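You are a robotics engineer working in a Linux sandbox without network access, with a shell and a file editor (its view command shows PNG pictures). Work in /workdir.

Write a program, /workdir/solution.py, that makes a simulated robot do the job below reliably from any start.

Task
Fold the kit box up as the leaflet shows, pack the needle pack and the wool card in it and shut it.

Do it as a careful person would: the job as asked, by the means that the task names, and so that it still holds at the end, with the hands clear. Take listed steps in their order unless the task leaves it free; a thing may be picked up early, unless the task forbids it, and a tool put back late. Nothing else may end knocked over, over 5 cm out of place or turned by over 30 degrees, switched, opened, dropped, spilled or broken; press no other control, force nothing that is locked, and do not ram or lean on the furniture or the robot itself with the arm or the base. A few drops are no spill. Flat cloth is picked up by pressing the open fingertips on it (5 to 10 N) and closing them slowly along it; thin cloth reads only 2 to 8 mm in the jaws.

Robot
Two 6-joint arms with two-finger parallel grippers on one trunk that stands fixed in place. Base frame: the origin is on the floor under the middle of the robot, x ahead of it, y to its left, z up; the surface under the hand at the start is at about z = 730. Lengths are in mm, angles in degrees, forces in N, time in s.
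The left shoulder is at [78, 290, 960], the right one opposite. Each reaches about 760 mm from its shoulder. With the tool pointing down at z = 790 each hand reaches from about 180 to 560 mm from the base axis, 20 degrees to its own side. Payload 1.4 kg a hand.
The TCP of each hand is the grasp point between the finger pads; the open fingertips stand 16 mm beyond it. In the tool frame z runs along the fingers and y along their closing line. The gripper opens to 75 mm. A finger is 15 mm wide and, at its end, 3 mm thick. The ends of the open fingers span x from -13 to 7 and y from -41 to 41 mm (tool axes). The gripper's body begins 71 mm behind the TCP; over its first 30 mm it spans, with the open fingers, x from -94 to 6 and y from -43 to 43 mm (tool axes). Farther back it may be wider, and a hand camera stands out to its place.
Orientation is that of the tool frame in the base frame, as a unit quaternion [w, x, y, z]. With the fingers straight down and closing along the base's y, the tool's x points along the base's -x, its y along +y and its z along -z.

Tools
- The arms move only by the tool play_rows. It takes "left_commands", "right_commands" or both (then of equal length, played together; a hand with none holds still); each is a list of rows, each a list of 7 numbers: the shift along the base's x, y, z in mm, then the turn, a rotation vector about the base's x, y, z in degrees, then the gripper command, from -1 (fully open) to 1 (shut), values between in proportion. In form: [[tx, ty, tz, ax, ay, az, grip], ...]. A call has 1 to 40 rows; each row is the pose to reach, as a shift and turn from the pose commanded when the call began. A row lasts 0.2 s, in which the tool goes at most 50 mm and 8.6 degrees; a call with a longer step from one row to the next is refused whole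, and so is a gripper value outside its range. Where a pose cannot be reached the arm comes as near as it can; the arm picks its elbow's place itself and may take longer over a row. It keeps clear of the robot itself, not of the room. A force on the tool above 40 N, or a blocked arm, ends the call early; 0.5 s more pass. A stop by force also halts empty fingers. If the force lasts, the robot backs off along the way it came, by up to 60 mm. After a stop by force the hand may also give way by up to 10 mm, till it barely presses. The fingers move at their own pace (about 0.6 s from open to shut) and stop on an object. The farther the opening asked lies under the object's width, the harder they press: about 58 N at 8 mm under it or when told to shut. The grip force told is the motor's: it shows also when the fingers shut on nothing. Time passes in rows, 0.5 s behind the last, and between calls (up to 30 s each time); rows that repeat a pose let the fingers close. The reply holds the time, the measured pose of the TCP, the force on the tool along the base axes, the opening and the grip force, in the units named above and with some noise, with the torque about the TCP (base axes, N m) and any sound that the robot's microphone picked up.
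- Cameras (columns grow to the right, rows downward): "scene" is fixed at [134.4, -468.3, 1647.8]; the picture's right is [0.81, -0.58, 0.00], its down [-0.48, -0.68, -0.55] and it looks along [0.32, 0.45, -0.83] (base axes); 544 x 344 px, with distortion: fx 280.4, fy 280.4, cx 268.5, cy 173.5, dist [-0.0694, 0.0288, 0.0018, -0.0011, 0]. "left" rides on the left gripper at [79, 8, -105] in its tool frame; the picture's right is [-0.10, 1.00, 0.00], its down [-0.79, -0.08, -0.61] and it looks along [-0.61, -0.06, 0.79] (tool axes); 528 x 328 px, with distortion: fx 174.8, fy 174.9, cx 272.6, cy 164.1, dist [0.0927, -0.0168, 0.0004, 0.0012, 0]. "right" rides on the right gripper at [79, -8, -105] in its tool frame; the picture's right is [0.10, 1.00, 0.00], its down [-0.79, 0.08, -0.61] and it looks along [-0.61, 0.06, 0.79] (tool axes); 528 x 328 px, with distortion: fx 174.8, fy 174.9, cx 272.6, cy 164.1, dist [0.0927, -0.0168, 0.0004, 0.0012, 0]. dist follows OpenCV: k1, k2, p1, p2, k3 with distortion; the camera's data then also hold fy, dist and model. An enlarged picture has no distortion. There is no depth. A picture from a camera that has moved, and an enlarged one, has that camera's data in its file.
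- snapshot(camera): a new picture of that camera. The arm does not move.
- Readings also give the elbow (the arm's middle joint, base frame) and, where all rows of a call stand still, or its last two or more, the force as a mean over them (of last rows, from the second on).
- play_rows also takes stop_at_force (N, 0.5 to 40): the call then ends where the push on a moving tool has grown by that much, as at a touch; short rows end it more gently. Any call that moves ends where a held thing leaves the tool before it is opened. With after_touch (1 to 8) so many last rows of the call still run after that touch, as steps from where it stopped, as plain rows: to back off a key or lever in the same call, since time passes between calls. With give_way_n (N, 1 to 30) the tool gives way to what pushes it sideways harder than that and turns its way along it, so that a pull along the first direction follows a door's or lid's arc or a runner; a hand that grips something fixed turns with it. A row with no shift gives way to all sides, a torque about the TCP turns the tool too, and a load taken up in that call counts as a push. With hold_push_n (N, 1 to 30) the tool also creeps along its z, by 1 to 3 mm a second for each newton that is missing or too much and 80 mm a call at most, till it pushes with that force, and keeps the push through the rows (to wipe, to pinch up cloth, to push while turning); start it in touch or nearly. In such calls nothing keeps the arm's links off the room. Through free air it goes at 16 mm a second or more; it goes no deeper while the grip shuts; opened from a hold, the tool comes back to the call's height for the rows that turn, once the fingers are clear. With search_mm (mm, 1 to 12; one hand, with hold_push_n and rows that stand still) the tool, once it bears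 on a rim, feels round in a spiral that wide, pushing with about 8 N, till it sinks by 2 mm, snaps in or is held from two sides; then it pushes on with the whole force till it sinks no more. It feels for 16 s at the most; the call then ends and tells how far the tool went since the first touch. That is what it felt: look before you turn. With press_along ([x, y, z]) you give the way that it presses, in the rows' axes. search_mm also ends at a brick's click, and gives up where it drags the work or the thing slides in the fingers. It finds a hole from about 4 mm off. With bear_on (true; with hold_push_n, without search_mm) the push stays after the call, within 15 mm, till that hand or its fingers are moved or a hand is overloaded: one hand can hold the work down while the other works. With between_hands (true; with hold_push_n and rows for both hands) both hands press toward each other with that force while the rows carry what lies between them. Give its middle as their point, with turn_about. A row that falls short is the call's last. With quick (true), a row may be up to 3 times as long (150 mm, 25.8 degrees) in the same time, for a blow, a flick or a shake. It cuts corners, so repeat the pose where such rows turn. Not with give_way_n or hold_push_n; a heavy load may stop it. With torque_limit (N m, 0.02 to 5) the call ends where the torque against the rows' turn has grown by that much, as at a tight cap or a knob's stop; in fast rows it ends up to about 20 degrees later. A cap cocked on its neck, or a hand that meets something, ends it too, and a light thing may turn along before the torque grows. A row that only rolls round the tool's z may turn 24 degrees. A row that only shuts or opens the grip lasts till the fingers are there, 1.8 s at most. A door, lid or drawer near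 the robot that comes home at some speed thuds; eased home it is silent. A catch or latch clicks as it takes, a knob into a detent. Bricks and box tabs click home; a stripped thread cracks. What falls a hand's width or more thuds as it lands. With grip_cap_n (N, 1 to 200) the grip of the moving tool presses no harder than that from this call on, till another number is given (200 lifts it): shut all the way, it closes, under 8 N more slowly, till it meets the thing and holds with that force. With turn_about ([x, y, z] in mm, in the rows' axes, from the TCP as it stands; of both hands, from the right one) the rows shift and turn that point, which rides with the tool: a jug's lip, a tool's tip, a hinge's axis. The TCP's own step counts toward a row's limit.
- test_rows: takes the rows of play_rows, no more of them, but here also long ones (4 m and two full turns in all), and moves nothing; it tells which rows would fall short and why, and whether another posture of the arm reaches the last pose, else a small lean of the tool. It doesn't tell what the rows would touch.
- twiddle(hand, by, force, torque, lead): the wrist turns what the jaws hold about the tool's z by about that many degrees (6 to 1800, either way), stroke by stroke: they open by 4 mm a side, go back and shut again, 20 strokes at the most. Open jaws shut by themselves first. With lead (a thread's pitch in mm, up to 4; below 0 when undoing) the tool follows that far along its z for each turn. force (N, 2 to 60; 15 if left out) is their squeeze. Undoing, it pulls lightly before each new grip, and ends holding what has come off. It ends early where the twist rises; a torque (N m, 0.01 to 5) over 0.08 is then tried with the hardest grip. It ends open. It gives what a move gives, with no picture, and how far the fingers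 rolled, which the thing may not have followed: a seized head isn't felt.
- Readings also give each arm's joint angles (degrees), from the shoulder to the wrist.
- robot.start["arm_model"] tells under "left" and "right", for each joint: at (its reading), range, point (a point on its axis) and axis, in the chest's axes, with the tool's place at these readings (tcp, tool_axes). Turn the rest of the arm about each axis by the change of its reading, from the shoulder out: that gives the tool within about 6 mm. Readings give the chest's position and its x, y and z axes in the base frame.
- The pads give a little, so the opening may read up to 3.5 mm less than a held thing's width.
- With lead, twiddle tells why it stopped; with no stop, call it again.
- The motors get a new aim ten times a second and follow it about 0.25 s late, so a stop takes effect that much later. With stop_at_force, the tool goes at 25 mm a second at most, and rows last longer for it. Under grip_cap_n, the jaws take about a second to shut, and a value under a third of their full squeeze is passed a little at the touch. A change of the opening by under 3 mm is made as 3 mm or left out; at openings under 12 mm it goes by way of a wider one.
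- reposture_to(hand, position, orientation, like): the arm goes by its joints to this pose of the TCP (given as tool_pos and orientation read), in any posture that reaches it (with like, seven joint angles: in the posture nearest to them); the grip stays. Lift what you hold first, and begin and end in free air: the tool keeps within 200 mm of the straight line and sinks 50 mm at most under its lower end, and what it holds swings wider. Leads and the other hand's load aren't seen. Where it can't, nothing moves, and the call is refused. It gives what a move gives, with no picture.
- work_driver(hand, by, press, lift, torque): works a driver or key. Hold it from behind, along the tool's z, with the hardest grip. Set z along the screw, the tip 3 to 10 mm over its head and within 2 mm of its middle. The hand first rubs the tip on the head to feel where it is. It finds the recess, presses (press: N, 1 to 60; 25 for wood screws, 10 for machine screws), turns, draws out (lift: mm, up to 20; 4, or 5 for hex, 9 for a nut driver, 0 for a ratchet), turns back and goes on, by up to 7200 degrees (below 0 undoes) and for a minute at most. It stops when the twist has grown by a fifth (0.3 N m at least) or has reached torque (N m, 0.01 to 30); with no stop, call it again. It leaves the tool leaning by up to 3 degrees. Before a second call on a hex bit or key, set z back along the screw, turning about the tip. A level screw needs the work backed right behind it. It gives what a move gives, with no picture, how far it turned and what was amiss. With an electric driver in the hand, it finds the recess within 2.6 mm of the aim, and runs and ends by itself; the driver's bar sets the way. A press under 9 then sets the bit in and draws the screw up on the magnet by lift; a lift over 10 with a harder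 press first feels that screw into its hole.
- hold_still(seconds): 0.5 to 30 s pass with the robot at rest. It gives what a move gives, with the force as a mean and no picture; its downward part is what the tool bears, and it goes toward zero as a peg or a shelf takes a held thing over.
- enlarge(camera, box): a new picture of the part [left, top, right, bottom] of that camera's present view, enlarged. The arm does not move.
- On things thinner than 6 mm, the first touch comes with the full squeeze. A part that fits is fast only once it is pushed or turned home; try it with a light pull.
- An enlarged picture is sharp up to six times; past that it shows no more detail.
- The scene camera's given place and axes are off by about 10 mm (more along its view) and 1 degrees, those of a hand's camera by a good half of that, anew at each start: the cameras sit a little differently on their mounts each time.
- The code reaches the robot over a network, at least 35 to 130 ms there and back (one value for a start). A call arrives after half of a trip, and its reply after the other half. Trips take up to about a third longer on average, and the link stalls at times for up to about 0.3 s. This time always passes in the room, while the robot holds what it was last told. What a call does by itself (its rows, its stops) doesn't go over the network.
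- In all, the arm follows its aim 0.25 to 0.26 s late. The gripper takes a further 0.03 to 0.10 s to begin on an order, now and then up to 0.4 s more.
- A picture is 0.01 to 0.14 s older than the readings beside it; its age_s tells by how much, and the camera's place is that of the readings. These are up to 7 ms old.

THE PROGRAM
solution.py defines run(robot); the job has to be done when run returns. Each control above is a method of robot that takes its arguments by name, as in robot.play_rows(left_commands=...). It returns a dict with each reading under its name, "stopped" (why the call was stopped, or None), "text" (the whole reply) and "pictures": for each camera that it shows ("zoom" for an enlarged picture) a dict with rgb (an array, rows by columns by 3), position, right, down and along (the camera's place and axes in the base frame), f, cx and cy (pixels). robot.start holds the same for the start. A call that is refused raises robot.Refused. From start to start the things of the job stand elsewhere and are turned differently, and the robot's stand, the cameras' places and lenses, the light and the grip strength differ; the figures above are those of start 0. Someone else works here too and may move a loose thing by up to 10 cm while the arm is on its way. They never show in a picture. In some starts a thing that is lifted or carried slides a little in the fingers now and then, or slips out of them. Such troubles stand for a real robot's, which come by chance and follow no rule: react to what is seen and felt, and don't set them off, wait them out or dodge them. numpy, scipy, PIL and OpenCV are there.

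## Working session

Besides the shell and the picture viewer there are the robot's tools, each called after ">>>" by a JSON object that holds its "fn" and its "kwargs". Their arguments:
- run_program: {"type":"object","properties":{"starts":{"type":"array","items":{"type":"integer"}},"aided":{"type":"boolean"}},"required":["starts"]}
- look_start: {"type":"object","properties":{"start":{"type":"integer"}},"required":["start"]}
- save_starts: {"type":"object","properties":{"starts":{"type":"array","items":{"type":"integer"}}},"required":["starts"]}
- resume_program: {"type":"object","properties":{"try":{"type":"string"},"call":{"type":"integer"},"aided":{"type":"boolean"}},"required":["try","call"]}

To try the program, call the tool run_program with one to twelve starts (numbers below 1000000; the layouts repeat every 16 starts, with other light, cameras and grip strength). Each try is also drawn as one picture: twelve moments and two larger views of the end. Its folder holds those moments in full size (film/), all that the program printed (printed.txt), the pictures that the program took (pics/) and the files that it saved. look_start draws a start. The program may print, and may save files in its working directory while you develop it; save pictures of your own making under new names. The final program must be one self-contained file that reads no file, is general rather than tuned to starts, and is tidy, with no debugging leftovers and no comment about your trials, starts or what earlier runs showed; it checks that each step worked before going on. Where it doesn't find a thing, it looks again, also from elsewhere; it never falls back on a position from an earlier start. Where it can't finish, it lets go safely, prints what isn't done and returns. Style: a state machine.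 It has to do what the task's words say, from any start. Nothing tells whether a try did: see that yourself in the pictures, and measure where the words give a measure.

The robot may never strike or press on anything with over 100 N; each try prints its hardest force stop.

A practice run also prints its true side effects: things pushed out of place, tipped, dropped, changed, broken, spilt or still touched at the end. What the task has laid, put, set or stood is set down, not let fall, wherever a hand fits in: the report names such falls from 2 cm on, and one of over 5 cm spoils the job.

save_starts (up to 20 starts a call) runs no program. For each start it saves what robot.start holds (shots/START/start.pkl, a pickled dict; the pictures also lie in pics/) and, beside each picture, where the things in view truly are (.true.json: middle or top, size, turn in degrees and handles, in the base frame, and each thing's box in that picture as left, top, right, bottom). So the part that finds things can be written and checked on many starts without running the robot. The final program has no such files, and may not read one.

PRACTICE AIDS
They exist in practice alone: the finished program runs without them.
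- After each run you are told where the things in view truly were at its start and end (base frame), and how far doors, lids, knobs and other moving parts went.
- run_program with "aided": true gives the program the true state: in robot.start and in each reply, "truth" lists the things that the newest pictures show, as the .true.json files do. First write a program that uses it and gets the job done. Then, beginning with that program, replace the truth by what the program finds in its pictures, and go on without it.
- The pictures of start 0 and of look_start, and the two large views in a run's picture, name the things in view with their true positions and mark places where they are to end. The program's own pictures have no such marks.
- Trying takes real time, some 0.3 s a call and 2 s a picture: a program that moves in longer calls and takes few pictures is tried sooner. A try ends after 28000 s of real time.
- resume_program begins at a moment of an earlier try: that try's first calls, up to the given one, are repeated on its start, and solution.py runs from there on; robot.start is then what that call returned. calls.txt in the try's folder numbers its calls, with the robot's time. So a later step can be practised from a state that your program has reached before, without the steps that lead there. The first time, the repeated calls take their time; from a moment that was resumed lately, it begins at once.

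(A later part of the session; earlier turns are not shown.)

```bash
cd /workdir; ls; wc -l src/*; cat go.sh; cat src/a_geom.py src/b_arm.py
```

```text
__pycache__
cal.pkl
cal2.pkl
dev
geo.py
go.sh
last.sh
lg.sh
log.txt
mk.sh
mock.py
mont.py
old
pics
rs.sh
runs
shots
solution.py
src
start0
t.py
t10.py
t11.py
t12.py
t2.py
t3.py
t4.py
t5.py
t6.py
t7.py
t8.py
t9.py
v
  164 src/a_geom.py
  216 src/b_arm.py
  171 src/c_box.py
  335 src/d_see.py
  111 src/dev.py
  170 src/e_move.py
  371 src/f_fold.py
  341 src/g_job.py
 1879 total
#!/bin/bash
# go.sh [extra python line]: build the dev program
cd /workdir; cat src/[a-g]_*.py src/dev.py > solution.py; echo "$1" >> solution.py; python3 -m py_compile solution.py
"""Fold the kit box, pack the needle pack and the wool card in it, and shut it.

The hand cameras are first calibrated on the flat blank. From then on a hinged model of the box is laid into their
pictures after every fold, and a state machine picks the next step from the measured crease angles. The joints are
soft, so forces are exerted by commanding the arm beyond its aim by what the joints give.
"""
import copy
import re
from collections import Counter, namedtuple
from functools import cached_property
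from itertools import product

import cv2
import numpy as np
from scipy.linalg import block_diag
from scipy.ndimage import map_coordinates
from scipy.optimize import least_squares
from scipy.spatial.distance import cdist
from scipy.spatial.transform import Rotation

X, Y, Z = np.eye(3)
TABLE = 730.0
HANDS = ("left", "right")


class Trouble(Exception):
    """A step cannot be done or has not worked."""


# ---------------------------------------------------------------- geometry

def vec(*values):
    return np.array(values, float)


def unit(v):
    return np.asarray(v, float) / np.linalg.norm(v)


def turn(rotvec):
    """Rotation matrix of a rotation vector in degrees."""
    x, y, z = np.radians(rotvec)
    angle = np.sqrt(x * x + y * y + z * z)
    if angle < 1e-12:
        return np.eye(3)
    k = np.array([[0, -z, y], [z, 0, -x], [-y, x, 0]]) / angle
    return np.eye(3) + np.sin(angle) * k + (1 - np.cos(angle)) * k @ k


def rotvec(R):
    return np.degrees(Rotation.from_matrix(R).as_rotvec())


def tool_axes(along, camera_side):
    """Tool orientation with the fingers along one direction and the camera's side toward another."""
    z = unit(along)
    x = unit(camera_side - z * (camera_side @ z))
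    return np.column_stack([x, np.cross(z, x), z])


def cosd(angle):
    return np.cos(np.radians(angle))


def sind(angle):
    return np.sin(np.radians(angle))


def asind(value):
    return np.degrees(np.arcsin(np.clip(value, -1, 1)))


def heading(angle):
    return vec(np.cos(np.radians(angle)), np.sin(np.radians(angle)), 0)


def bearing(v):
    return np.degrees(np.arctan2(v[1], v[0]))


def wrapped(angle):
    return (angle + 180) % 360 - 180


# ---------------------------------------------------------------- arm kinematics

JOINT_RANGE = vec([-148, 173], [-88, 118], [2, 175], [-88, 88], [2, 178], [-118, 118])
UPPER_ARM, FOREARM, FOREARM_BEND, WRIST_LINK = 264.0, 252.24, 13.76, 73.5
WRIST_IN_TOOL = vec(-44, 0, -166.5)
STIFFNESS = vec(70, 68, 68, 9.6, 9.6, 9.6)          # N m per radian
FRICTION_LAG = vec(0.15, 0.65, 0.55, 0.4, 0.38, 0.35)  # degrees
BASE_PLAY = 0.13                                   # degrees, in the first joint


def other(hand):
    return HANDS[1 - HANDS.index(hand)]


def arm_foot(hand):
    return vec(60, 300 if hand == "left" else -300, 960)


def joint_room(q):
    return min(np.min(q - JOINT_RANGE[:, 0]), np.min(JOINT_RANGE[:, 1] - q))


def forward(hand, q):
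    """Tool pose and the points shoulder, elbow, first and second wrist joint."""
    sign = -1 if hand == "left" else 1
    out = heading(sign * q[0])

    def link(angle):
        return out * np.sin(np.radians(angle)) + Z * np.cos(np.radians(angle))

    pitch = q[1] + q[2] + q[3]
    shoulder = arm_foot(hand) + 20 * out
    elbow = shoulder + UPPER_ARM * link(q[1])
    wrist = elbow + FOREARM * link(q[1] + q[2] - FOREARM_BEND)
    centre = wrist + WRIST_LINK * link(pitch)
    axis = link(pitch - 90)
    R = np.column_stack([-axis, vec(-out[1], out[0], 0), link(pitch)])
    R = turn(axis * sign * (90 - q[4])) @ R @ turn(Z * sign * q[5])
    return centre - R @ WRIST_IN_TOOL, R, (shoulder, elbow, wrist, centre)


def inverse(hand, p, R):
    """Joint angles for a tool pose, and the room left to the nearest limit (degrees or mm)."""
    sign = -1 if hand == "left" else 1
    centre = p + R @ WRIST_IN_TOOL - arm_foot(hand)
    swing = bearing(centre)
    out = heading(swing)

    def link(angle):
        return out * np.sin(np.radians(angle)) + Z * np.cos(np.radians(angle))

    z = R[:, 2]
    pitch = np.degrees(np.arctan2(z @ out, z[2])) % 360
    wrist = centre - WRIST_LINK * link(pitch) - 20 * out
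    reach = np.linalg.norm(wrist)
    bend = np.arccos(np.clip((reach ** 2 - UPPER_ARM ** 2 - FOREARM ** 2) / (2 * UPPER_ARM * FOREARM), -1, 1))
    q2 = np.degrees(np.arctan2(wrist @ out, wrist[2])
                    - np.arctan2(FOREARM * np.sin(bend), UPPER_ARM + FOREARM * np.cos(bend)))
    q3 = np.degrees(bend) + FOREARM_BEND
    axis = link(pitch - 90)
    side = np.degrees(np.arctan2(np.cross(link(pitch), z) @ axis, link(pitch) @ z))
    roll = (turn(axis * side) @ np.column_stack([-axis, vec(-out[1], out[0], 0), link(pitch)])).T @ R
    q = vec(sign * swing, q2, q3, pitch - q2 - q3, 90 - sign * side,
            sign * np.degrees(np.arctan2(roll[1, 0], roll[0, 0])))
    return q, min(joint_room(q), UPPER_ARM + FOREARM - reach)


def give(hand, q, point, force):
    """How far the joints give (degrees) when a point of the tool exerts a force."""
    sign = -1 if hand == "left" else 1
    p, R, (shoulder, elbow, wrist, centre) = forward(hand, q)
    level = heading(sign * q[0] + 90)
    axes = vec(sign * Z, level, level, level, sign * np.cross(level, unit(centre - wrist)), sign * R[:, 2])
    levers = p + R @ point - vec(arm_foot(hand), shoulder, elbow, wrist, centre, centre)
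    return np.degrees((axes * np.cross(levers, force)).sum(1) / 1000 / STIFFNESS)


def read_pose(reply, hand):
    w, x, y, z = reply[hand + "_orientation"]
    return vec(*reply[hand + "_tool_pos"]), Rotation.from_quat([x, y, z, w]).as_matrix()


# ---------------------------------------------------------------- motion

TIP = vec(0, 0, 16)
OPEN = 75.0


class Aim:
    """A true pose for one point of the tool, an opening, and a force to exert with that point."""

    def __init__(self, place, R, width=None, point=TIP, force=(0, 0, 0)):
        self.place, self.R, self.width = np.asarray(place, float), R, width
        self.point, self.force = np.asarray(point, float), np.asarray(force, float)

    @property
    def tcp(self):
        return self.place - self.R @ self.point

    def but(self, shift=(0, 0, 0), **changes):
        new = Aim(**{**vars(self), **changes})
        new.place = new.place + shift
        return new

    def about(self, point):
        return self.but(place=self.tcp + self.R @ point, point=point)

    def steps_to(self, goal, stride, swing):
        start = self.about(goal.point)
        rotation = rotvec(goal.R @ start.R.T)
        count = int(np.ceil(max(np.linalg.norm(goal.place - start.place) / stride, np.linalg.norm(rotation) / swing,
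                                np.linalg.norm(goal.force - start.force) / 5, 1e-6)))
        width = start.width if goal.width is None else goal.width
        return [Aim(start.place + (goal.place - start.place) * t, turn(rotation * t) @ start.R, width, goal.point,
                    start.force + (goal.force - start.force) * t) for t in np.arange(1, count + 1) / count]


class Arm:
    """One arm: how its readings relate to the truth, and what it was last told."""

    def __init__(self, hand, reply):
        self.hand = hand
        self.errors = np.zeros(18)   # joint zeros, the foot's shift and turn, the camera's shift and turn
        self.command = read_pose(reply, hand)
        self.q = inverse(hand, *self.command)[0]
        self.play = 0.0
        self.drift = np.zeros(6)
        self.trim = np.zeros(6)
        self.read(reply)
        self.aim = Aim(*self.pose(), self.width, np.zeros(3))

    def read(self, reply):
        self.reading = read_pose(reply, self.hand)
        q = inverse(self.hand, *self.reading)[0]
        self.play = np.clip(self.play + (q[0] - self.q[0]) / BASE_PLAY, -1, 1)
        self.q, self.width = q, float(reply[self.hand + "_width"])

    def true_pose(self, q, play, errors):
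        p, R, _ = forward(self.hand, q + errors[:6] - BASE_PLAY * play * np.eye(6)[0])
        foot, tilt = arm_foot(self.hand), turn(errors[9:12])
        return foot + errors[6:9] + tilt @ (p - foot), tilt @ R

    def pose(self):
        return self.true_pose(self.q, self.play, self.errors)

    def place(self, point=TIP):
        p, R = self.pose()
        return p + R @ point

    def joints(self, aim):
        foot, tilt = arm_foot(self.hand), turn(self.errors[9:12])
        q, room = inverse(self.hand, foot + tilt.T @ (aim.tcp - foot - self.errors[6:9]), tilt.T @ aim.R)
        q = q - self.errors[:6]
        return q, min(room, joint_room(q))

    def room(self, aims):
        """How far these aims are from the limits of the joints and from the trunk, also as commanded."""
        least = np.inf
        for aim in aims:
            q, room = self.joints(aim)
            if room < 0:
                return room
            q = q + give(self.hand, q, aim.point, aim.force)
            wrist = vec(*forward(self.hand, q)[2][2:])
            trunk = np.hypot(wrist[:, 0] - 140, np.maximum(abs(wrist[:, 2] - 910) - 20, 0)).min() - 85
            least = min(least, room, joint_room(q), trunk)
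        return least

    def aim_at(self, q, width):
        return Aim(*self.true_pose(q, 0, self.errors), width, np.zeros(3)).about(TIP)

    def reachable(self, aim):
        """The aim, or the nearest one within the limits of the joints."""
        q, room = self.joints(aim)
        q[2] = max(q[2], FOREARM_BEND + 14)
        return aim if room > 3 else self.aim_at(np.clip(q, JOINT_RANGE[:, 0] + 3, JOINT_RANGE[:, 1] - 3), aim.width)

    def bearable(self, aim, limit=85):
        """The aim with no more force than the arm exerts before it counts as blocked."""
        q = self.joints(aim)[0]
        beyond = forward(self.hand, q + give(self.hand, q, aim.point, aim.force))[0] - forward(self.hand, q)[0]
        return aim.but(force=aim.force * limit / max(limit, np.linalg.norm(beyond)))

    def rest(self):
        """Take the measured pose as the aim."""
        self.aim = Aim(*self.pose(), self.aim.width, np.zeros(3))
        self.trim[:] = 0

    def path(self, aims, stride=30, swing=6):
        steps = [self.aim]
        for aim in aims:
            steps += steps[-1].steps_to(aim, stride, swing)
        return steps[1:]

    def order(self, aim):
        """The pose to command so that friction and the soft joints leave the tool at the aim."""
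        q = self.joints(aim)[0]
        self.drift = np.clip(self.drift + (q - self.joints(self.aim)[0]) / 0.15, -1, 1)
        self.aim = aim
        lead = FRICTION_LAG * self.drift + self.trim
        lead[0] += BASE_PLAY * self.drift[0]
        if aim.force.any():
            lead += give(self.hand, q, aim.point, aim.force)
        return forward(self.hand, q + lead)[:2]

    def miss(self):
        p, R = self.pose()
        return self.aim.place - p - R @ self.aim.point, rotvec(self.aim.R @ R.T)

    def correct(self):
        lag = self.joints(self.aim)[0] - self.q
        lag[0] += BASE_PLAY * self.play
        off = abs(lag) > vec(0.07, 0.08, 0.1, 0.2, 0.2, 0.3)
        self.drift[off] = np.sign(lag[off])
        self.trim[off] = np.clip(self.trim + lag, -2.5, 2.5)[off]


class Body:
    """Both arms, moved along true poses."""

    def __init__(self, robot):
        self.robot = robot
        self.arms = {hand: Arm(hand, robot.start) for hand in HANDS}
        self.carrying = []   # tool points that cover what a hand carries
        self.clicks = 0

    def take(self, reply):
        self.clicks += sum(line.count("click") for line in reply["text"].splitlines() if line.startswith("heard"))
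        for arm in self.arms.values():
            arm.read(reply)
        return reply

    def move(self, hand, *aims, **options):
        return self.move_both({hand: aims}, **options)

    def move_both(self, aims, stride=30, swing=6, **options):
        """Play the ways; False if the robot stopped on them."""
        paths = {hand: self.arms[hand].path(way, stride, swing) for hand, way in aims.items()}
        for hand, path in paths.items():
            if min(self.arms[hand].joints(aim)[1] for aim in path) < -2:
                raise Trouble(f"the {hand} hand cannot reach a pose that it needs")
        count = max(map(len, paths.values()))
        for first in range(0, count, 20):
            if not self.play({hand: [path[min(i, len(path) - 1)] for i in range(first, min(first + 20, count))]
                              for hand, path in paths.items()}, options):
                return False
        return True

    def play(self, paths, options):
        arms = [self.arms[hand] for hand in paths]
        poses, steps_done = [[arm.command for arm in arms]], []
        rows = {arm.hand + "_commands": [] for arm in arms}
        for index, aims in enumerate(zip(*paths.values())):
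            goals = [arm.order(aim) for arm, aim in zip(arms, aims)]
            steps = [(p - p0, rotvec(R @ R0.T)) for (p0, R0), (p, R) in zip(poses[-1], goals)]
            parts = 1 + int(max(max(np.linalg.norm(d) / 48, np.linalg.norm(r) / 8.4) for d, r in steps))
            for t in np.arange(1, parts + 1) / parts:
                steps_done.append(index)
                for arm, (p0, R0), (d, r) in zip(arms, poses[-1], steps):
                    row = [*(p0 + d * t - arm.command[0]), *rotvec(turn(r * t) @ R0 @ arm.command[1].T),
                           np.clip(1 - 2 * arm.aim.width / OPEN, -1, 1)]
                    rows[arm.hand + "_commands"].append([float(v) for v in row])
            poses.append(goals)
        reply = self.take(self.robot.play_rows(**rows, **options))
        stopped = reply["stopped"] or ""
        short = "approached as far as" in reply["text"]
        for arm, goal in zip(arms, poses[-1]):
            arm.command = arm.reading if stopped or short else goal
        if "left the tool" in stopped and not self.carrying:
            row = re.search(r"row (\d+)", stopped)
            first = steps_done[min(int(row.group(1)), len(steps_done)) - 1] if row else -1
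            return self.play({hand: path[first:] for hand, path in paths.items()}, options)
        if stopped or short:
            for arm in arms:
                arm.rest()
                arm.drift[:] = 0
        return not (stopped or short)

    def settle(self, *hands, within=1.0):
        """Work off what the tool trails its aim by, in free air."""
        for _ in range(4):
            late = [self.arms[hand] for hand in hands
                    if any(np.linalg.norm(m) > within * k for m, k in zip(self.arms[hand].miss(), (1, 0.8)))]
            if not late:
                return
            for arm in late:
                arm.correct()
            self.play({arm.hand: [arm.aim] for arm in late}, {})

    def grip(self, hand, width, cap=None):
        options = {} if cap is None else {"grip_cap_n": cap}
        self.move(hand, self.arms[hand].aim.but(width=width), **options)
        return self.arms[hand].width

    def wait(self, seconds):
        self.take(self.robot.hold_still(seconds=seconds))
```

```bash
cd /workdir; cat src/c_box.py src/d_see.py
```

```text
# ---------------------------------------------------------------- the box

CARD = 3.0


def mirrored(outline):
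    return [(-u, v) for u, v in outline[::-1]]


_SIDE = [(86.5, -73.4), (137.5, -73.4), (137.5, 73.4), (86.5, 73.4)]
_FRONT_EAR = [(89.8, -132.3), (126, -132.3), (135.7, -113), (135.7, -73.4), (89.8, -73.4)]
_BACK_EAR = [(90, 73.4), (136, 73.4), (136, 111.3), (125.7, 131), (90, 131)]
_WING = [(82, 133.5), (83.3, 133.5), (91.3, 135.4), (99.5, 141), (107.6, 150.4), (116.6, 163.8), (125.3, 180.3),
         (125.6, 246.6), (82, 263.4)]
_INNER = [(30, -182), (32, -184.9), (63.5, -184.9), (65, -182), (80.5, -182), (83.8, -134.5)]

# name: parent, a point on the crease, the way out from the crease, outline; all on the flat blank,
# with u across it and v toward the lid
PANELS = {
    "floor": (None, (0, 0), (0, 1), [(-86.5, -76.5), (86.5, -76.5), (86.5, 76.5), (-86.5, 76.5)]),
    "left side": ("floor", (-86.5, 0), (-1, 0), mirrored(_SIDE)),
    "right side": ("floor", (86.5, 0), (1, 0), _SIDE),
    "left front ear": ("left side", (-113, -73.4), (0, -1), mirrored(_FRONT_EAR)),
    "right front ear": ("right side", (113, -73.4), (0, -1), _FRONT_EAR),
    "left back ear": ("left side", (-113, 73.4), (0, 1), mirrored(_BACK_EAR)),
    "right back ear": ("right side", (113, 73.4), (0, 1), _BACK_EAR),
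    "front wall": ("floor", (0, -76.5), (0, -1), [(-88.2, -127.5), (88.2, -127.5), (88.2, -76.5), (-88.2, -76.5)]),
    "wall top": ("front wall", (0, -127.5), (0, -1),
                 [(-84.2, -134.5), (84.2, -134.5), (84.2, -127.5), (-84.2, -127.5)]),
    "inner wall": ("wall top", (0, -134.5), (0, -1), _INNER + mirrored(_INNER)),
    "back wall": ("floor", (0, 76.5), (0, 1), [(-86.5, 76.5), (86.5, 76.5), (86.5, 127.5), (-86.5, 127.5)]),
    "lid": ("back wall", (0, 127.5), (0, 1), [(-83.3, 127.5), (83.3, 127.5), (83.3, 270.5), (-83.3, 270.5)]),
    "left lid wing": ("lid", (-82, 213), (-1, 0), mirrored(_WING)),
    "right lid wing": ("lid", (82, 213), (1, 0), _WING),
    "lid flap": ("lid", (0, 270.5), (0, 1), [(-77.4, 270.5), (77.4, 270.5), (66, 312.5), (-66, 312.5)]),
}
CREASES = list(PANELS)[1:]
FRONT = ["front wall", "wall top", "inner wall"]
LOCKED = dict(zip(FRONT, (90, 85, 95)))


def _rim():
    """Points round every panel: panel number, place, and the outward normal, on the flat blank."""
    rows = []
    for index, (_, _, _, outline) in enumerate(PANELS.values()):
        corners = vec(*outline)
        sense = np.sign(cv2.contourArea(corners.astype("f4"), True))
        for a, b in zip(corners, np.roll(corners, -1, 0)):
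            count, (du, dv) = int(np.linalg.norm(b - a) / 5) + 1, unit(b - a) * sense
            rows += [(index, *(a + (b - a) * i / count), 0, dv * (i > 0), -du * (i > 0), 0) for i in range(count)]
    rows = vec(*rows)
    return rows[:, 0].astype(int), rows[:, 1:4], rows[:, 4:]


def _faces():
    """Points across every panel: panel number and place on the flat blank."""
    rows = vec(*[(index, u, v, 0) for index, (_, _, _, outline) in enumerate(PANELS.values())
                 for u in range(-132, 133, 12) for v in range(-180, 313, 12)
                 if cv2.pointPolygonTest(np.float32(outline), (u, v), False) > 0])
    return rows[:, 0].astype(int), rows[:, 1:]


RIM_PANEL, RIM, RIM_NORMAL = _rim()
FACE_PANEL, FACE = _faces()


def springback(peak):
    """The angle at which a crease comes to rest after it was bent to a peak."""
    return max(0.0, 0.62 * (peak - 12))


class Crease:
    """A crease in space: a point on it, the way its flap would lie unfolded, and its parent's inner normal."""

    def __init__(self, point, out, up, length, angle):
        self.point, self.out, self.up, self.length, self.angle = point, out, up, length, angle

    def radial(self, angle):
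        return self.out * cosd(angle) + self.up * sind(angle)

    def normal(self, angle):
        return self.up * cosd(angle) - self.out * sind(angle)

    def at(self, angle, radius):
        return self.point + radius * self.radial(angle)

    def face(self, angle, radius):
        """A point on the outer face of the flap."""
        return self.at(angle, radius) - CARD / 2 * self.normal(angle)


class Box:
    """Where the blank lies and how far each crease is folded."""

    def __init__(self, x, y, yaw, angles=None):
        self.x, self.y, self.yaw = x, y, yaw
        self.angles = dict(angles or {name: 0.0 for name in CREASES})

    def but(self, angles):
        return Box(self.x, self.y, self.yaw, {**self.angles, **angles})

    @property
    def back(self):
        return heading(self.yaw + 90)

    @property
    def away(self):
        return heading(self.yaw) * np.sign(cosd(self.yaw))

    def pair(self, part):
        """The names of the two panels of a kind, the one farther from the robot first."""
        return [f"{side} {part}" for side in (("right", "left") if cosd(self.yaw) > 0 else ("left", "right"))]

    def toward(self, goal, share):
        return Box(self.x + (goal.x - self.x) * share, self.y + (goal.y - self.y) * share,
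                   self.yaw + wrapped(goal.yaw - self.yaw) * share, self.angles)

    def place(self, away, back, up=0.0):
        """A point counted from the floor's middle: away from the robot, toward the lid, and up from the table."""
        return vec(self.x, self.y, TABLE + up) + away * self.away + back * self.back

    @cached_property
    def frames(self):
        """For each panel the turn and shift that take flat blank points (u, v, 0) into the base frame."""
        frames = {}
        for name, (parent, point, (du, dv), _) in PANELS.items():
            if parent is None:
                frames[name] = turn(Z * self.yaw), vec(self.x, self.y, TABLE + CARD / 2)
                continue
            R, t = frames[parent]
            fold, pivot = turn(vec(dv, -du, 0) * self.angles[name]), vec(*point, 0)
            frames[name] = R @ fold, t + R @ (pivot - fold @ pivot)
        return frames

    def placed(self, panels, points):
        R, t = (np.array(part)[panels] for part in zip(*self.frames.values()))
        return np.einsum("nij,nj->ni", R, points) + t

    @cached_property
    def rim(self):
        """The rim points in space, their outward normals, and the normals of their panels."""
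        points = self.placed(RIM_PANEL, RIM)
        return points, self.placed(RIM_PANEL, RIM + RIM_NORMAL) - points, self.placed(RIM_PANEL, RIM + Z) - points

    @cached_property
    def cloud(self):
        """Points all over the card."""
        return np.vstack([self.rim[0], self.placed(FACE_PANEL, FACE)])

    @cached_property
    def standing(self):
        """The points of the card that stand above the table."""
        return self.cloud[self.cloud[:, 2] > TABLE + 12]

    def middle(self, name):
        return self.rim[0][RIM_PANEL == list(PANELS).index(name)].mean(0)

    def crease(self, name, shift=(0, 0, 0)):
        parent, point, out, outline = PANELS[name]
        R, t = self.frames[parent]
        length = 47.5 if name == "inner wall" else max((vec(*corner) - point) @ out for corner in outline)
        return Crease(t + R @ vec(*point, 0) + shift, R @ vec(*out, 0), R[:, 2], length, self.angles[name])

    def flap(self, name, shift=(0, 0, 0)):
        """A level crease, with its flap's angle counted from the table."""
        crease, out = self.crease(name, shift), turn(Z * self.yaw) @ vec(*PANELS[name][2], 0)
        radial = crease.radial(crease.angle)
        slope = (np.degrees(np.arctan2(radial[2], radial @ out)) + 30) % 360 - 30
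        return Crease(crease.point, out, Z, crease.length, slope)


# ---------------------------------------------------------------- seeing

FINGER = vec((7, 0, 17), (-7, 0, 17), (7, 4, 17), (-7, 4, 17), (-58, 0, -28), (-58, 14, -28), (7, 28, -48),
             (-62, 28, -48), (7, 0, -72), (-95, 0, -72), (-95, 30, -72), (7, 30, -72))
PALM = vec(*product((7, -95), (60, -60), (-66, -100)))
APEXES = vec((5.5, -39.6, 15.5), (5.5, 39.6, 15.5))
CAMERA_DOUBT = (1.0, 0.25)   # mm and degrees, once the arms are calibrated
EDGE_NOISE = 3.0             # variance of an edge point, in pixels squared

# length, width and height of each thing, and the length of its coloured part
THINGS = {"wool card": (110, 51, 18, 86), "needle pack": (135, 36, 20, 135)}
Patch = namedtuple("Patch", "place heading area cut whole")


def behind(balls, origin, rays):
    """Which rays from a point meet one of these balls."""
    centres = balls[:, :3] - origin
    along = np.maximum(rays / np.linalg.norm(rays, axis=-1, keepdims=True) @ centres.T, 0)
    return ((centres ** 2).sum(1) - along ** 2 < balls[:, 3] ** 2).any(-1)


class View:
    """A picture of a hand camera, freed of distortion, with the arm's reading at that moment."""

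    def __init__(self, arm, picture, other_arm):
        self.arm, self.q, self.play = arm, arm.q, arm.play
        p, R = arm.reading
        self.mount = (R.T @ (picture["position"] - p),
                      R.T @ np.column_stack([picture[axis] for axis in ("right", "down", "along")]))
        self.f, self.centre = picture["f"], vec(picture["cx"], picture["cy"])
        given, plain = (vec((self.f, 0, self.centre[0]), (0, fy, self.centre[1]), (0, 0, 1))
                        for fy in (picture.get("fy", self.f), self.f))
        source = cv2.GaussianBlur(picture["rgb"].astype("f4"), (0, 0), 0.6)
        maps = cv2.initUndistortRectifyMap(given, vec(*picture.get("dist", np.zeros(5))), None, plain,
                                           source.shape[1::-1], cv2.CV_32FC1)
        rgb = cv2.remap(source, *maps, cv2.INTER_LINEAR, borderValue=(np.nan,) * 3)
        hidden = np.isnan(rgb[..., 0]).astype("u1")
        finger = FINGER + (0, arm.width / 2, 0)
        for part in (finger, finger * (1, -1, 1), PALM):
            cv2.fillConvexPoly(hidden, cv2.convexHull(self.pixels(part, self.mounted(arm.errors)).astype("i4")), 1)
        self.free = cv2.dilate(hidden, np.ones((7, 7)), borderValue=1) == 0
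        camera = self.camera()
        rays = self.rays(np.dstack(np.indices(hidden.shape)[::-1]), camera)
        self.open = self.free & ~behind(other_arm, camera[0], rays)
        self.rgb = np.nan_to_num(rgb) + 3
        self.sort_colours()

    def sort_colours(self):
        """Balance the colours on the white table, and mark what is table, card, wool and needle pack."""
        light = self.rgb.mean(2)
        grey = self.open & (np.ptp(self.rgb, axis=2) < 0.3 * light) & (light > 0.5 * np.percentile(light, 95))
        white = np.median(self.rgb[grey], axis=0) if grey.sum() > 500 else np.full(3, 200.0)
        red, green, blue = np.moveaxis(self.rgb / white, 2, 0)
        self.light = (red + green + blue) / 3
        self.tint = (red - blue) / (3 * self.light)
        self.table = self.open & (self.light > 0.45) & (abs(self.tint) < 0.055)
        self.card = self.open & (self.light > 0.2) & (self.tint > 0.08) & (1 - blue / green > 0.8 * (1 - green / red))
        self.things = {"wool card": self.open & (red > 0.2) & (green < 0.42 * red) & (blue > green),
                       "needle pack": self.open & (green > 0.2) & (self.tint < -0.06) & (green > 1.14 * red)}

    def imagined(self, aim):
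        """This view as it would be framed from another pose."""
        view = copy.copy(self)
        view.q, view.play = self.arm.joints(aim)[0], 0
        return view

    def mounted(self, errors):
        return self.mount[0] + errors[12:15], turn(errors[15:]) @ self.mount[1]

    def camera(self, errors=None):
        """The camera's place and axes in the base frame."""
        errors = self.arm.errors if errors is None else errors
        (p, R), (place, axes) = self.arm.true_pose(self.q, self.play, errors), self.mounted(errors)
        return p + R @ place, R @ axes

    def pixels(self, points, camera):
        local = (points - camera[0]) @ camera[1]
        return local[..., :2] / np.maximum(local[..., 2:], 3) * self.f + self.centre

    def rays(self, pixels, camera):
        return (pixels - self.centre) / self.f @ camera[1][:, :2].T + camera[1][:, 2]

    def on_plane(self, pixels, height, camera):
        rays = self.rays(pixels, camera)
        return camera[0] + rays * (height - camera[0][2]) / np.minimum(rays[..., 2:], -0.05)

    @staticmethod
    def sample(image, pixels, order=0):
        return map_coordinates(image, [pixels[..., 1], pixels[..., 0]], order=order)

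    def drawn(self, box, camera, scale=1):
        """Where the box would show in this picture."""
        points, _, normals = box.rim
        image = np.zeros([scale * n for n in self.open.shape], "u1")
        for face in (-CARD / 2, CARD / 2):
            corners = (((self.pixels(points + face * normals, camera) + 0.5) * scale - 0.5) * 8).astype("i4")
            for outline in np.split(corners, np.flatnonzero(np.diff(RIM_PANEL)) + 1):
                cv2.fillPoly(image, [outline], 1, shift=3)
        return image.view(bool)

    def mismatch(self, box, camera):
        drawn = self.drawn(box, camera)
        return np.count_nonzero(drawn & self.table) - np.count_nonzero(drawn & self.card)

    def outline(self, box, camera):
        """The rim points that would show against the table: their numbers, places, pixels and normals."""
        points, outward, normals = box.rim
        along = np.cross(normals, outward)
        across = np.cross(along, points - camera[0])
        across *= np.sign((across * outward).sum(1))[:, None]
        points = points + CARD / 2 * np.sign((across * normals).sum(1))[:, None] * normals
        at = self.pixels(points, camera)
        normal = (self.pixels(points + along, camera) - at)[:, ::-1] * (1, -1)
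        normal *= np.sign((normal * (self.pixels(points + 1e-2 * across, camera) - at)).sum(1))[:, None]
        normal /= np.linalg.norm(normal, axis=1)[:, None] + 1e-9
        drawn, seen = self.drawn(box, camera, 3), outward.any(1) & ((points - camera[0]) @ camera[1][:, 2] > 20)
        for step in (1, 2.5, 4):
            seen &= ~self.sample(drawn, (at + step * normal + 0.5) * 3 - 0.5)
        for step in (-3, 3):
            seen &= self.sample(self.free, at + step * normal)
        return np.flatnonzero(seen), points[seen], at[seen], normal[seen]

    def edges(self, at, normal, reach):
        """How far along its normal the card's edge lies from each pixel (nan if none), and which can be judged."""
        steps = np.arange(-reach - 1.5, reach + 1.6, 0.5)
        line = at[:, None] + steps[:, None] * normal[:, None]
        tint, light = self.sample(self.tint, line, 1), self.sample(self.light * self.open, line, 1)
        drop = (tint[:, :-4] - tint[:, 4:]) * (light[:, 4:] > 0.33) * (light[:, :-4] > 0.12)
        best = drop[:, 1:-1].argmax(1) + 1
        before, peak, after = (drop[np.arange(len(best)), best + i] for i in (-1, 0, 1))
        offset = steps[best + 2] + 0.25 * (before - after) / np.minimum(before - 2 * peak + after, -1e-6)
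        offset[(peak < 0.025) | (abs(offset) > reach + 0.5)] = np.nan
        return offset, self.sample(self.table | self.card, at + 3.5 * normal) & self.sample(self.open, at - 3 * normal)

    def slopes(self, points, at, normal, camera, rates):
        """How outline pixels move along their normals with the box's unknowns, and with the camera's pose."""
        rays = points - camera[0]
        gradient = np.column_stack([self.f * normal, ((self.centre - at) * normal).sum(1)]) @ camera[1].T
        gradient /= (rays @ camera[1][:, 2])[:, None]
        return np.einsum("knj,nj->nk", rates, gradient), -np.hstack([gradient, np.radians(np.cross(rays, gradient))])

    def find(self, name, level=TABLE):
        """The patches of a thing's colour that lie on the table or on the card."""
        _, width, height, length = THINGS[name]
        camera, patches = self.camera(), []
        mask = cv2.morphologyEx(self.things[name].astype("u1"), cv2.MORPH_CLOSE, np.ones((5, 5)))
        for contour in cv2.findContours(mask, cv2.RETR_EXTERNAL, cv2.CHAIN_APPROX_SIMPLE)[0]:
            hull = cv2.convexHull(contour)
            if cv2.contourArea(hull) < 40:
                continue
            blob = cv2.fillConvexPoly(np.zeros_like(mask), hull, 1)
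            ring = cv2.dilate(blob, np.ones((9, 9))) > blob
            foot, top = (cv2.convexHull(self.on_plane(hull[:, 0], z, camera)[:, :2].astype("f4"))
                         for z in (level, level + height))
            area, shape = cv2.intersectConvexConvex(foot, top)
            if 300 < area < 1.6 * length * width and np.mean((self.table | self.card)[ring]) > 0.3:
                middle, size, angle = cv2.minAreaRect(shape)
                cut = self.open[ring].mean() < 0.97
                whole = not cut and abs(max(size) - length) < 16 and height - 6 < min(size) < width + 12
                patches.append(Patch(vec(*middle, level), angle + 90 * (size[1] > size[0]), area, cut, whole))
        return [patch for patch in patches if patch.place[0] < 800 and abs(patch.place[1]) < 750]


class Fit:
    """The box laid into views. Unknowns: the box's place, crease angles, and a shift and turn of each camera."""

    def __init__(self, views, box, creases=(), place=(10, 10, 4), camera=CAMERA_DOUBT):
        self.views, self.prior, self.names = views, box, list(creases)
        self.cameras = [view.camera() for view in views]
        self.size = 3 + len(self.names)
        self.spread = vec(*place, *[creases[name] for name in self.names], *np.repeat(camera * len(views), 3))
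        self.values = np.zeros(len(self.spread))
        self.covariance = np.diag(self.spread[:self.size] ** 2)
        self.share, self.count = 0.0, 0

    def model(self, values):
        old = self.prior
        angles = {name: old.angles[name] + value for name, value in zip(self.names, values[3:])}
        return (Box(*(vec(old.x, old.y, old.yaw) + values[:3]), {**old.angles, **angles}),
                [(place + change[:3], turn(change[3:]) @ axes)
                 for (place, axes), change in zip(self.cameras, values[self.size:].reshape(-1, 6))])

    @property
    def box(self):
        return self.model(self.values)[0]

    def rates(self):
        """How the rim points move with each unknown of the box."""
        steps = 0.01 * np.eye(len(self.values))[:self.size]
        return (vec(*[self.model(self.values + step)[0].rim[0] for step in steps]) - self.box.rim[0]) / 0.01

    def cost(self, values):
        box, cameras = self.model(values)
        return (sum(view.mismatch(box, camera) for view, camera in zip(self.views, cameras))
                + 8 * np.sum((values / self.spread) ** 2))

    def search(self, steps=(1, 0.5, 0.25)):
        """Match areas: scan each doubtful crease, then creep downhill in steps that are shares of each spread."""
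        axes, best = np.diag(self.spread), self.cost(self.values)
        for share in steps:
            for sweep in range(12):
                start = best
                for i in np.flatnonzero(self.spread >= 3):
                    scan = 3 <= i < self.size and self.spread[i] > 10 and share == 1 and sweep < 2
                    trials = [self.values + move * axes[i]
                              for move in (np.linspace(-2.5, 2.5, 21) if scan else (-share, share))]
                    costs = [self.cost(trial) for trial in trials]
                    if min(costs) < best:
                        best, self.values = min(costs), trials[np.argmin(costs)]
                if best > start - 3:
                    break
        return self

    def refine(self, reaches=(8, 5, 3, 2, 2)):
        """Match edges. Notes the share of the outline that was found, and the doubt that is left."""
        stiffness = np.diag(EDGE_NOISE / self.spread ** 2)
        for reach in reaches:
            (box, cameras), rates, parts = self.model(self.values), self.rates(), []
            for view, camera in zip(self.views, cameras):
                index, points, at, normal = view.outline(box, camera)
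                offset, clear = view.edges(at, normal, reach)
                parts.append([part[clear]
                              for part in (-offset, *view.slopes(points, at, normal, camera, rates[:, index]))])
            misses, by_box, by_camera = zip(*parts)
            miss, slopes = np.concatenate(misses), np.hstack([np.vstack(by_box), block_diag(*by_camera)])
            for _ in range(4):
                weight = np.nan_to_num(1 / (1 + (miss / max(0.6, reach / 4)) ** 2))
                normal = slopes.T @ (slopes * weight[:, None]) + stiffness
                step = -np.linalg.solve(normal, slopes.T @ np.nan_to_num(weight * miss) + stiffness @ self.values)
                self.values += step
                miss = miss + slopes @ step
        self.count = np.count_nonzero(abs(miss) < 1.2)
        self.share = self.count / max(len(miss), 1)
        self.covariance = EDGE_NOISE * np.linalg.inv(normal)[:self.size, :self.size]
        return self

    def foresee(self, views, other_arm, table_edge):
        """For each imagined view: the doubt that it would leave, and how much of the outline it would show."""
        box, rates, results = self.box, self.rates(), []
        known = block_diag(np.linalg.inv(self.covariance), np.diag(np.repeat(CAMERA_DOUBT, 3) ** -2))
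        for view in views:
            camera = view.camera()
            index, points, at, normal = view.outline(box, camera)
            clear = view.on_plane(at + 4 * normal, TABLE, camera)[:, 0] > table_edge
            clear &= ~behind(other_arm, camera[0], points - camera[0])
            slopes = np.hstack(view.slopes(points, at, normal, camera, rates[:, index]))[clear]
            variances = np.diag(np.linalg.inv(known + slopes.T @ slopes / EDGE_NOISE))
            results.append((np.sqrt(variances[:self.size]), clear.sum()))
        return results


CELL = 5.0
GRID = np.dstack([*np.meshgrid(np.arange(100, 900, CELL), np.arange(-700, 700, CELL), indexing="ij"),
                  np.full((160, 280), TABLE)])


def from_above(views, kind):
    """In how many views each cell of the table's plane shows as table, as card, or at all (open)."""
    return sum(view.sample(getattr(view, kind), view.pixels(GRID, view.camera())).astype("f4") for view in views)


def find_blank(views):
    """The place and turn at which the flat blank best covers the card that is seen."""
    evidence, finds = from_above(views, "card") - from_above(views, "table"), []
    for yaw in range(-180, 180, 6):
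        shape = np.zeros((151, 151), "u1")
        for *_, outline in PANELS.values():
            corners = vec(*outline) @ turn(Z * yaw)[:2, :2].T / CELL + 75
            cv2.fillPoly(shape, [corners[:, ::-1].round().astype("i4")], 1)
        weights = 1.6 * shape - 0.6 * cv2.dilate(shape, np.ones((15, 15)))
        score = cv2.filter2D(evidence, -1, weights.astype("f4"), borderType=cv2.BORDER_CONSTANT)
        finds.append((score.max(), *GRID.reshape(-1, 3)[score.argmax(), :2], yaw))
    return Box(*max(finds)[1:])


def find_table_edge(views):
    """The x at which the white table begins; the nearest x that was seen, if it is table there."""
    seen = from_above(views, "open") - from_above(views, "card")
    white = (from_above(views, "table").sum(1) > 0.6 * seen.sum(1)) & (seen.sum(1) > 20)
    return GRID[np.argmax(np.convolve(white, np.ones(8), "valid") == 8), 0, 0]


def find_apexes(views):
    """The pixels of the two dark fingertips, which alone stay put in all views of one camera."""
    still, finds, zoom = np.median([view.rgb.max(2) for view in views], axis=0), [], 8
    for u, v in views[0].pixels(APEXES, views[0].mount).astype(int) - 25:
        window = still[v:v + 55, u:u + 51]
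        level = 0.45 * np.percentile(window, 5) + 0.55 * np.median(window[:12])
        dark = cv2.resize(window, None, fx=zoom, fy=zoom, interpolation=cv2.INTER_CUBIC) < level
        _, labels, stats, _ = cv2.connectedComponentsWithStats(dark.astype("u1"))
        rows, columns = np.nonzero(labels == 1 + np.argmax(stats[1:, cv2.CC_STAT_AREA]))
        finds.append((u + (columns[rows < rows.min() + 1.5 * zoom].mean() + 0.5) / zoom - 0.5,
                      v + rows.min() / zoom - 0.5))
    return vec(*finds)


class Calibration:
    """Both arms' errors and the blank's place, from the camera poses that pictures of the flat blank tell."""

    SPREAD = np.tile(np.repeat((2, 2, 8, 1, 6, 0.7), 3), 2)

    def __init__(self, arms, box):
        self.arms, self.box, self.sightings, self.apexes = arms, box, [], {}

    def add(self, view):
        """Note where the camera is on the blank. False if the blank does not show well."""
        fit = Fit([view], self.box, place=(0.01,) * 3, camera=(10, 3)).search().refine()
        if fit.share < 0.85 or fit.count < 110:
            return False
        (place, axes), (R, t) = fit.model(fit.values)[1][0], self.box.frames["floor"]
        self.sightings.append((view, R.T @ (place - t), R.T @ axes))
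        return True

    def misses(self, values):
        errors, (R, t) = dict(zip(HANDS, values[3:].reshape(2, 18))), Box(*values[:3]).frames["floor"]
        parts = []
        for view, on_blank, turned in self.sightings:
            place, axes = view.camera(errors[view.arm.hand])
            parts += [place + 250 * axes[:, 2] - t - R @ (on_blank + 250 * turned[:, 2]),
                      4 * rotvec(axes @ (R @ turned).T)]
        for hand, (view, found) in self.apexes.items():
            parts.append(5 * (view.pixels(APEXES, view.mounted(errors[hand])) - found).ravel())
        return np.concatenate([*parts, values[3:] / self.SPREAD])

    def solve(self):
        """Update the arms and the blank. Gives the miss of each sighting, in mm."""
        start = np.concatenate([(self.box.x, self.box.y, self.box.yaw), *[self.arms[hand].errors for hand in HANDS]])
        result = least_squares(self.misses, start, loss="soft_l1", f_scale=2, x_scale="jac", max_nfev=15)
        self.box = Box(*result.x[:3])
        for hand, errors in zip(HANDS, result.x[3:].reshape(2, 18)):
            self.arms[hand].errors = errors
            self.arms[hand].rest()
        return np.linalg.norm(result.fun[:6 * len(self.sightings)].reshape(-1, 6), axis=1)
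```

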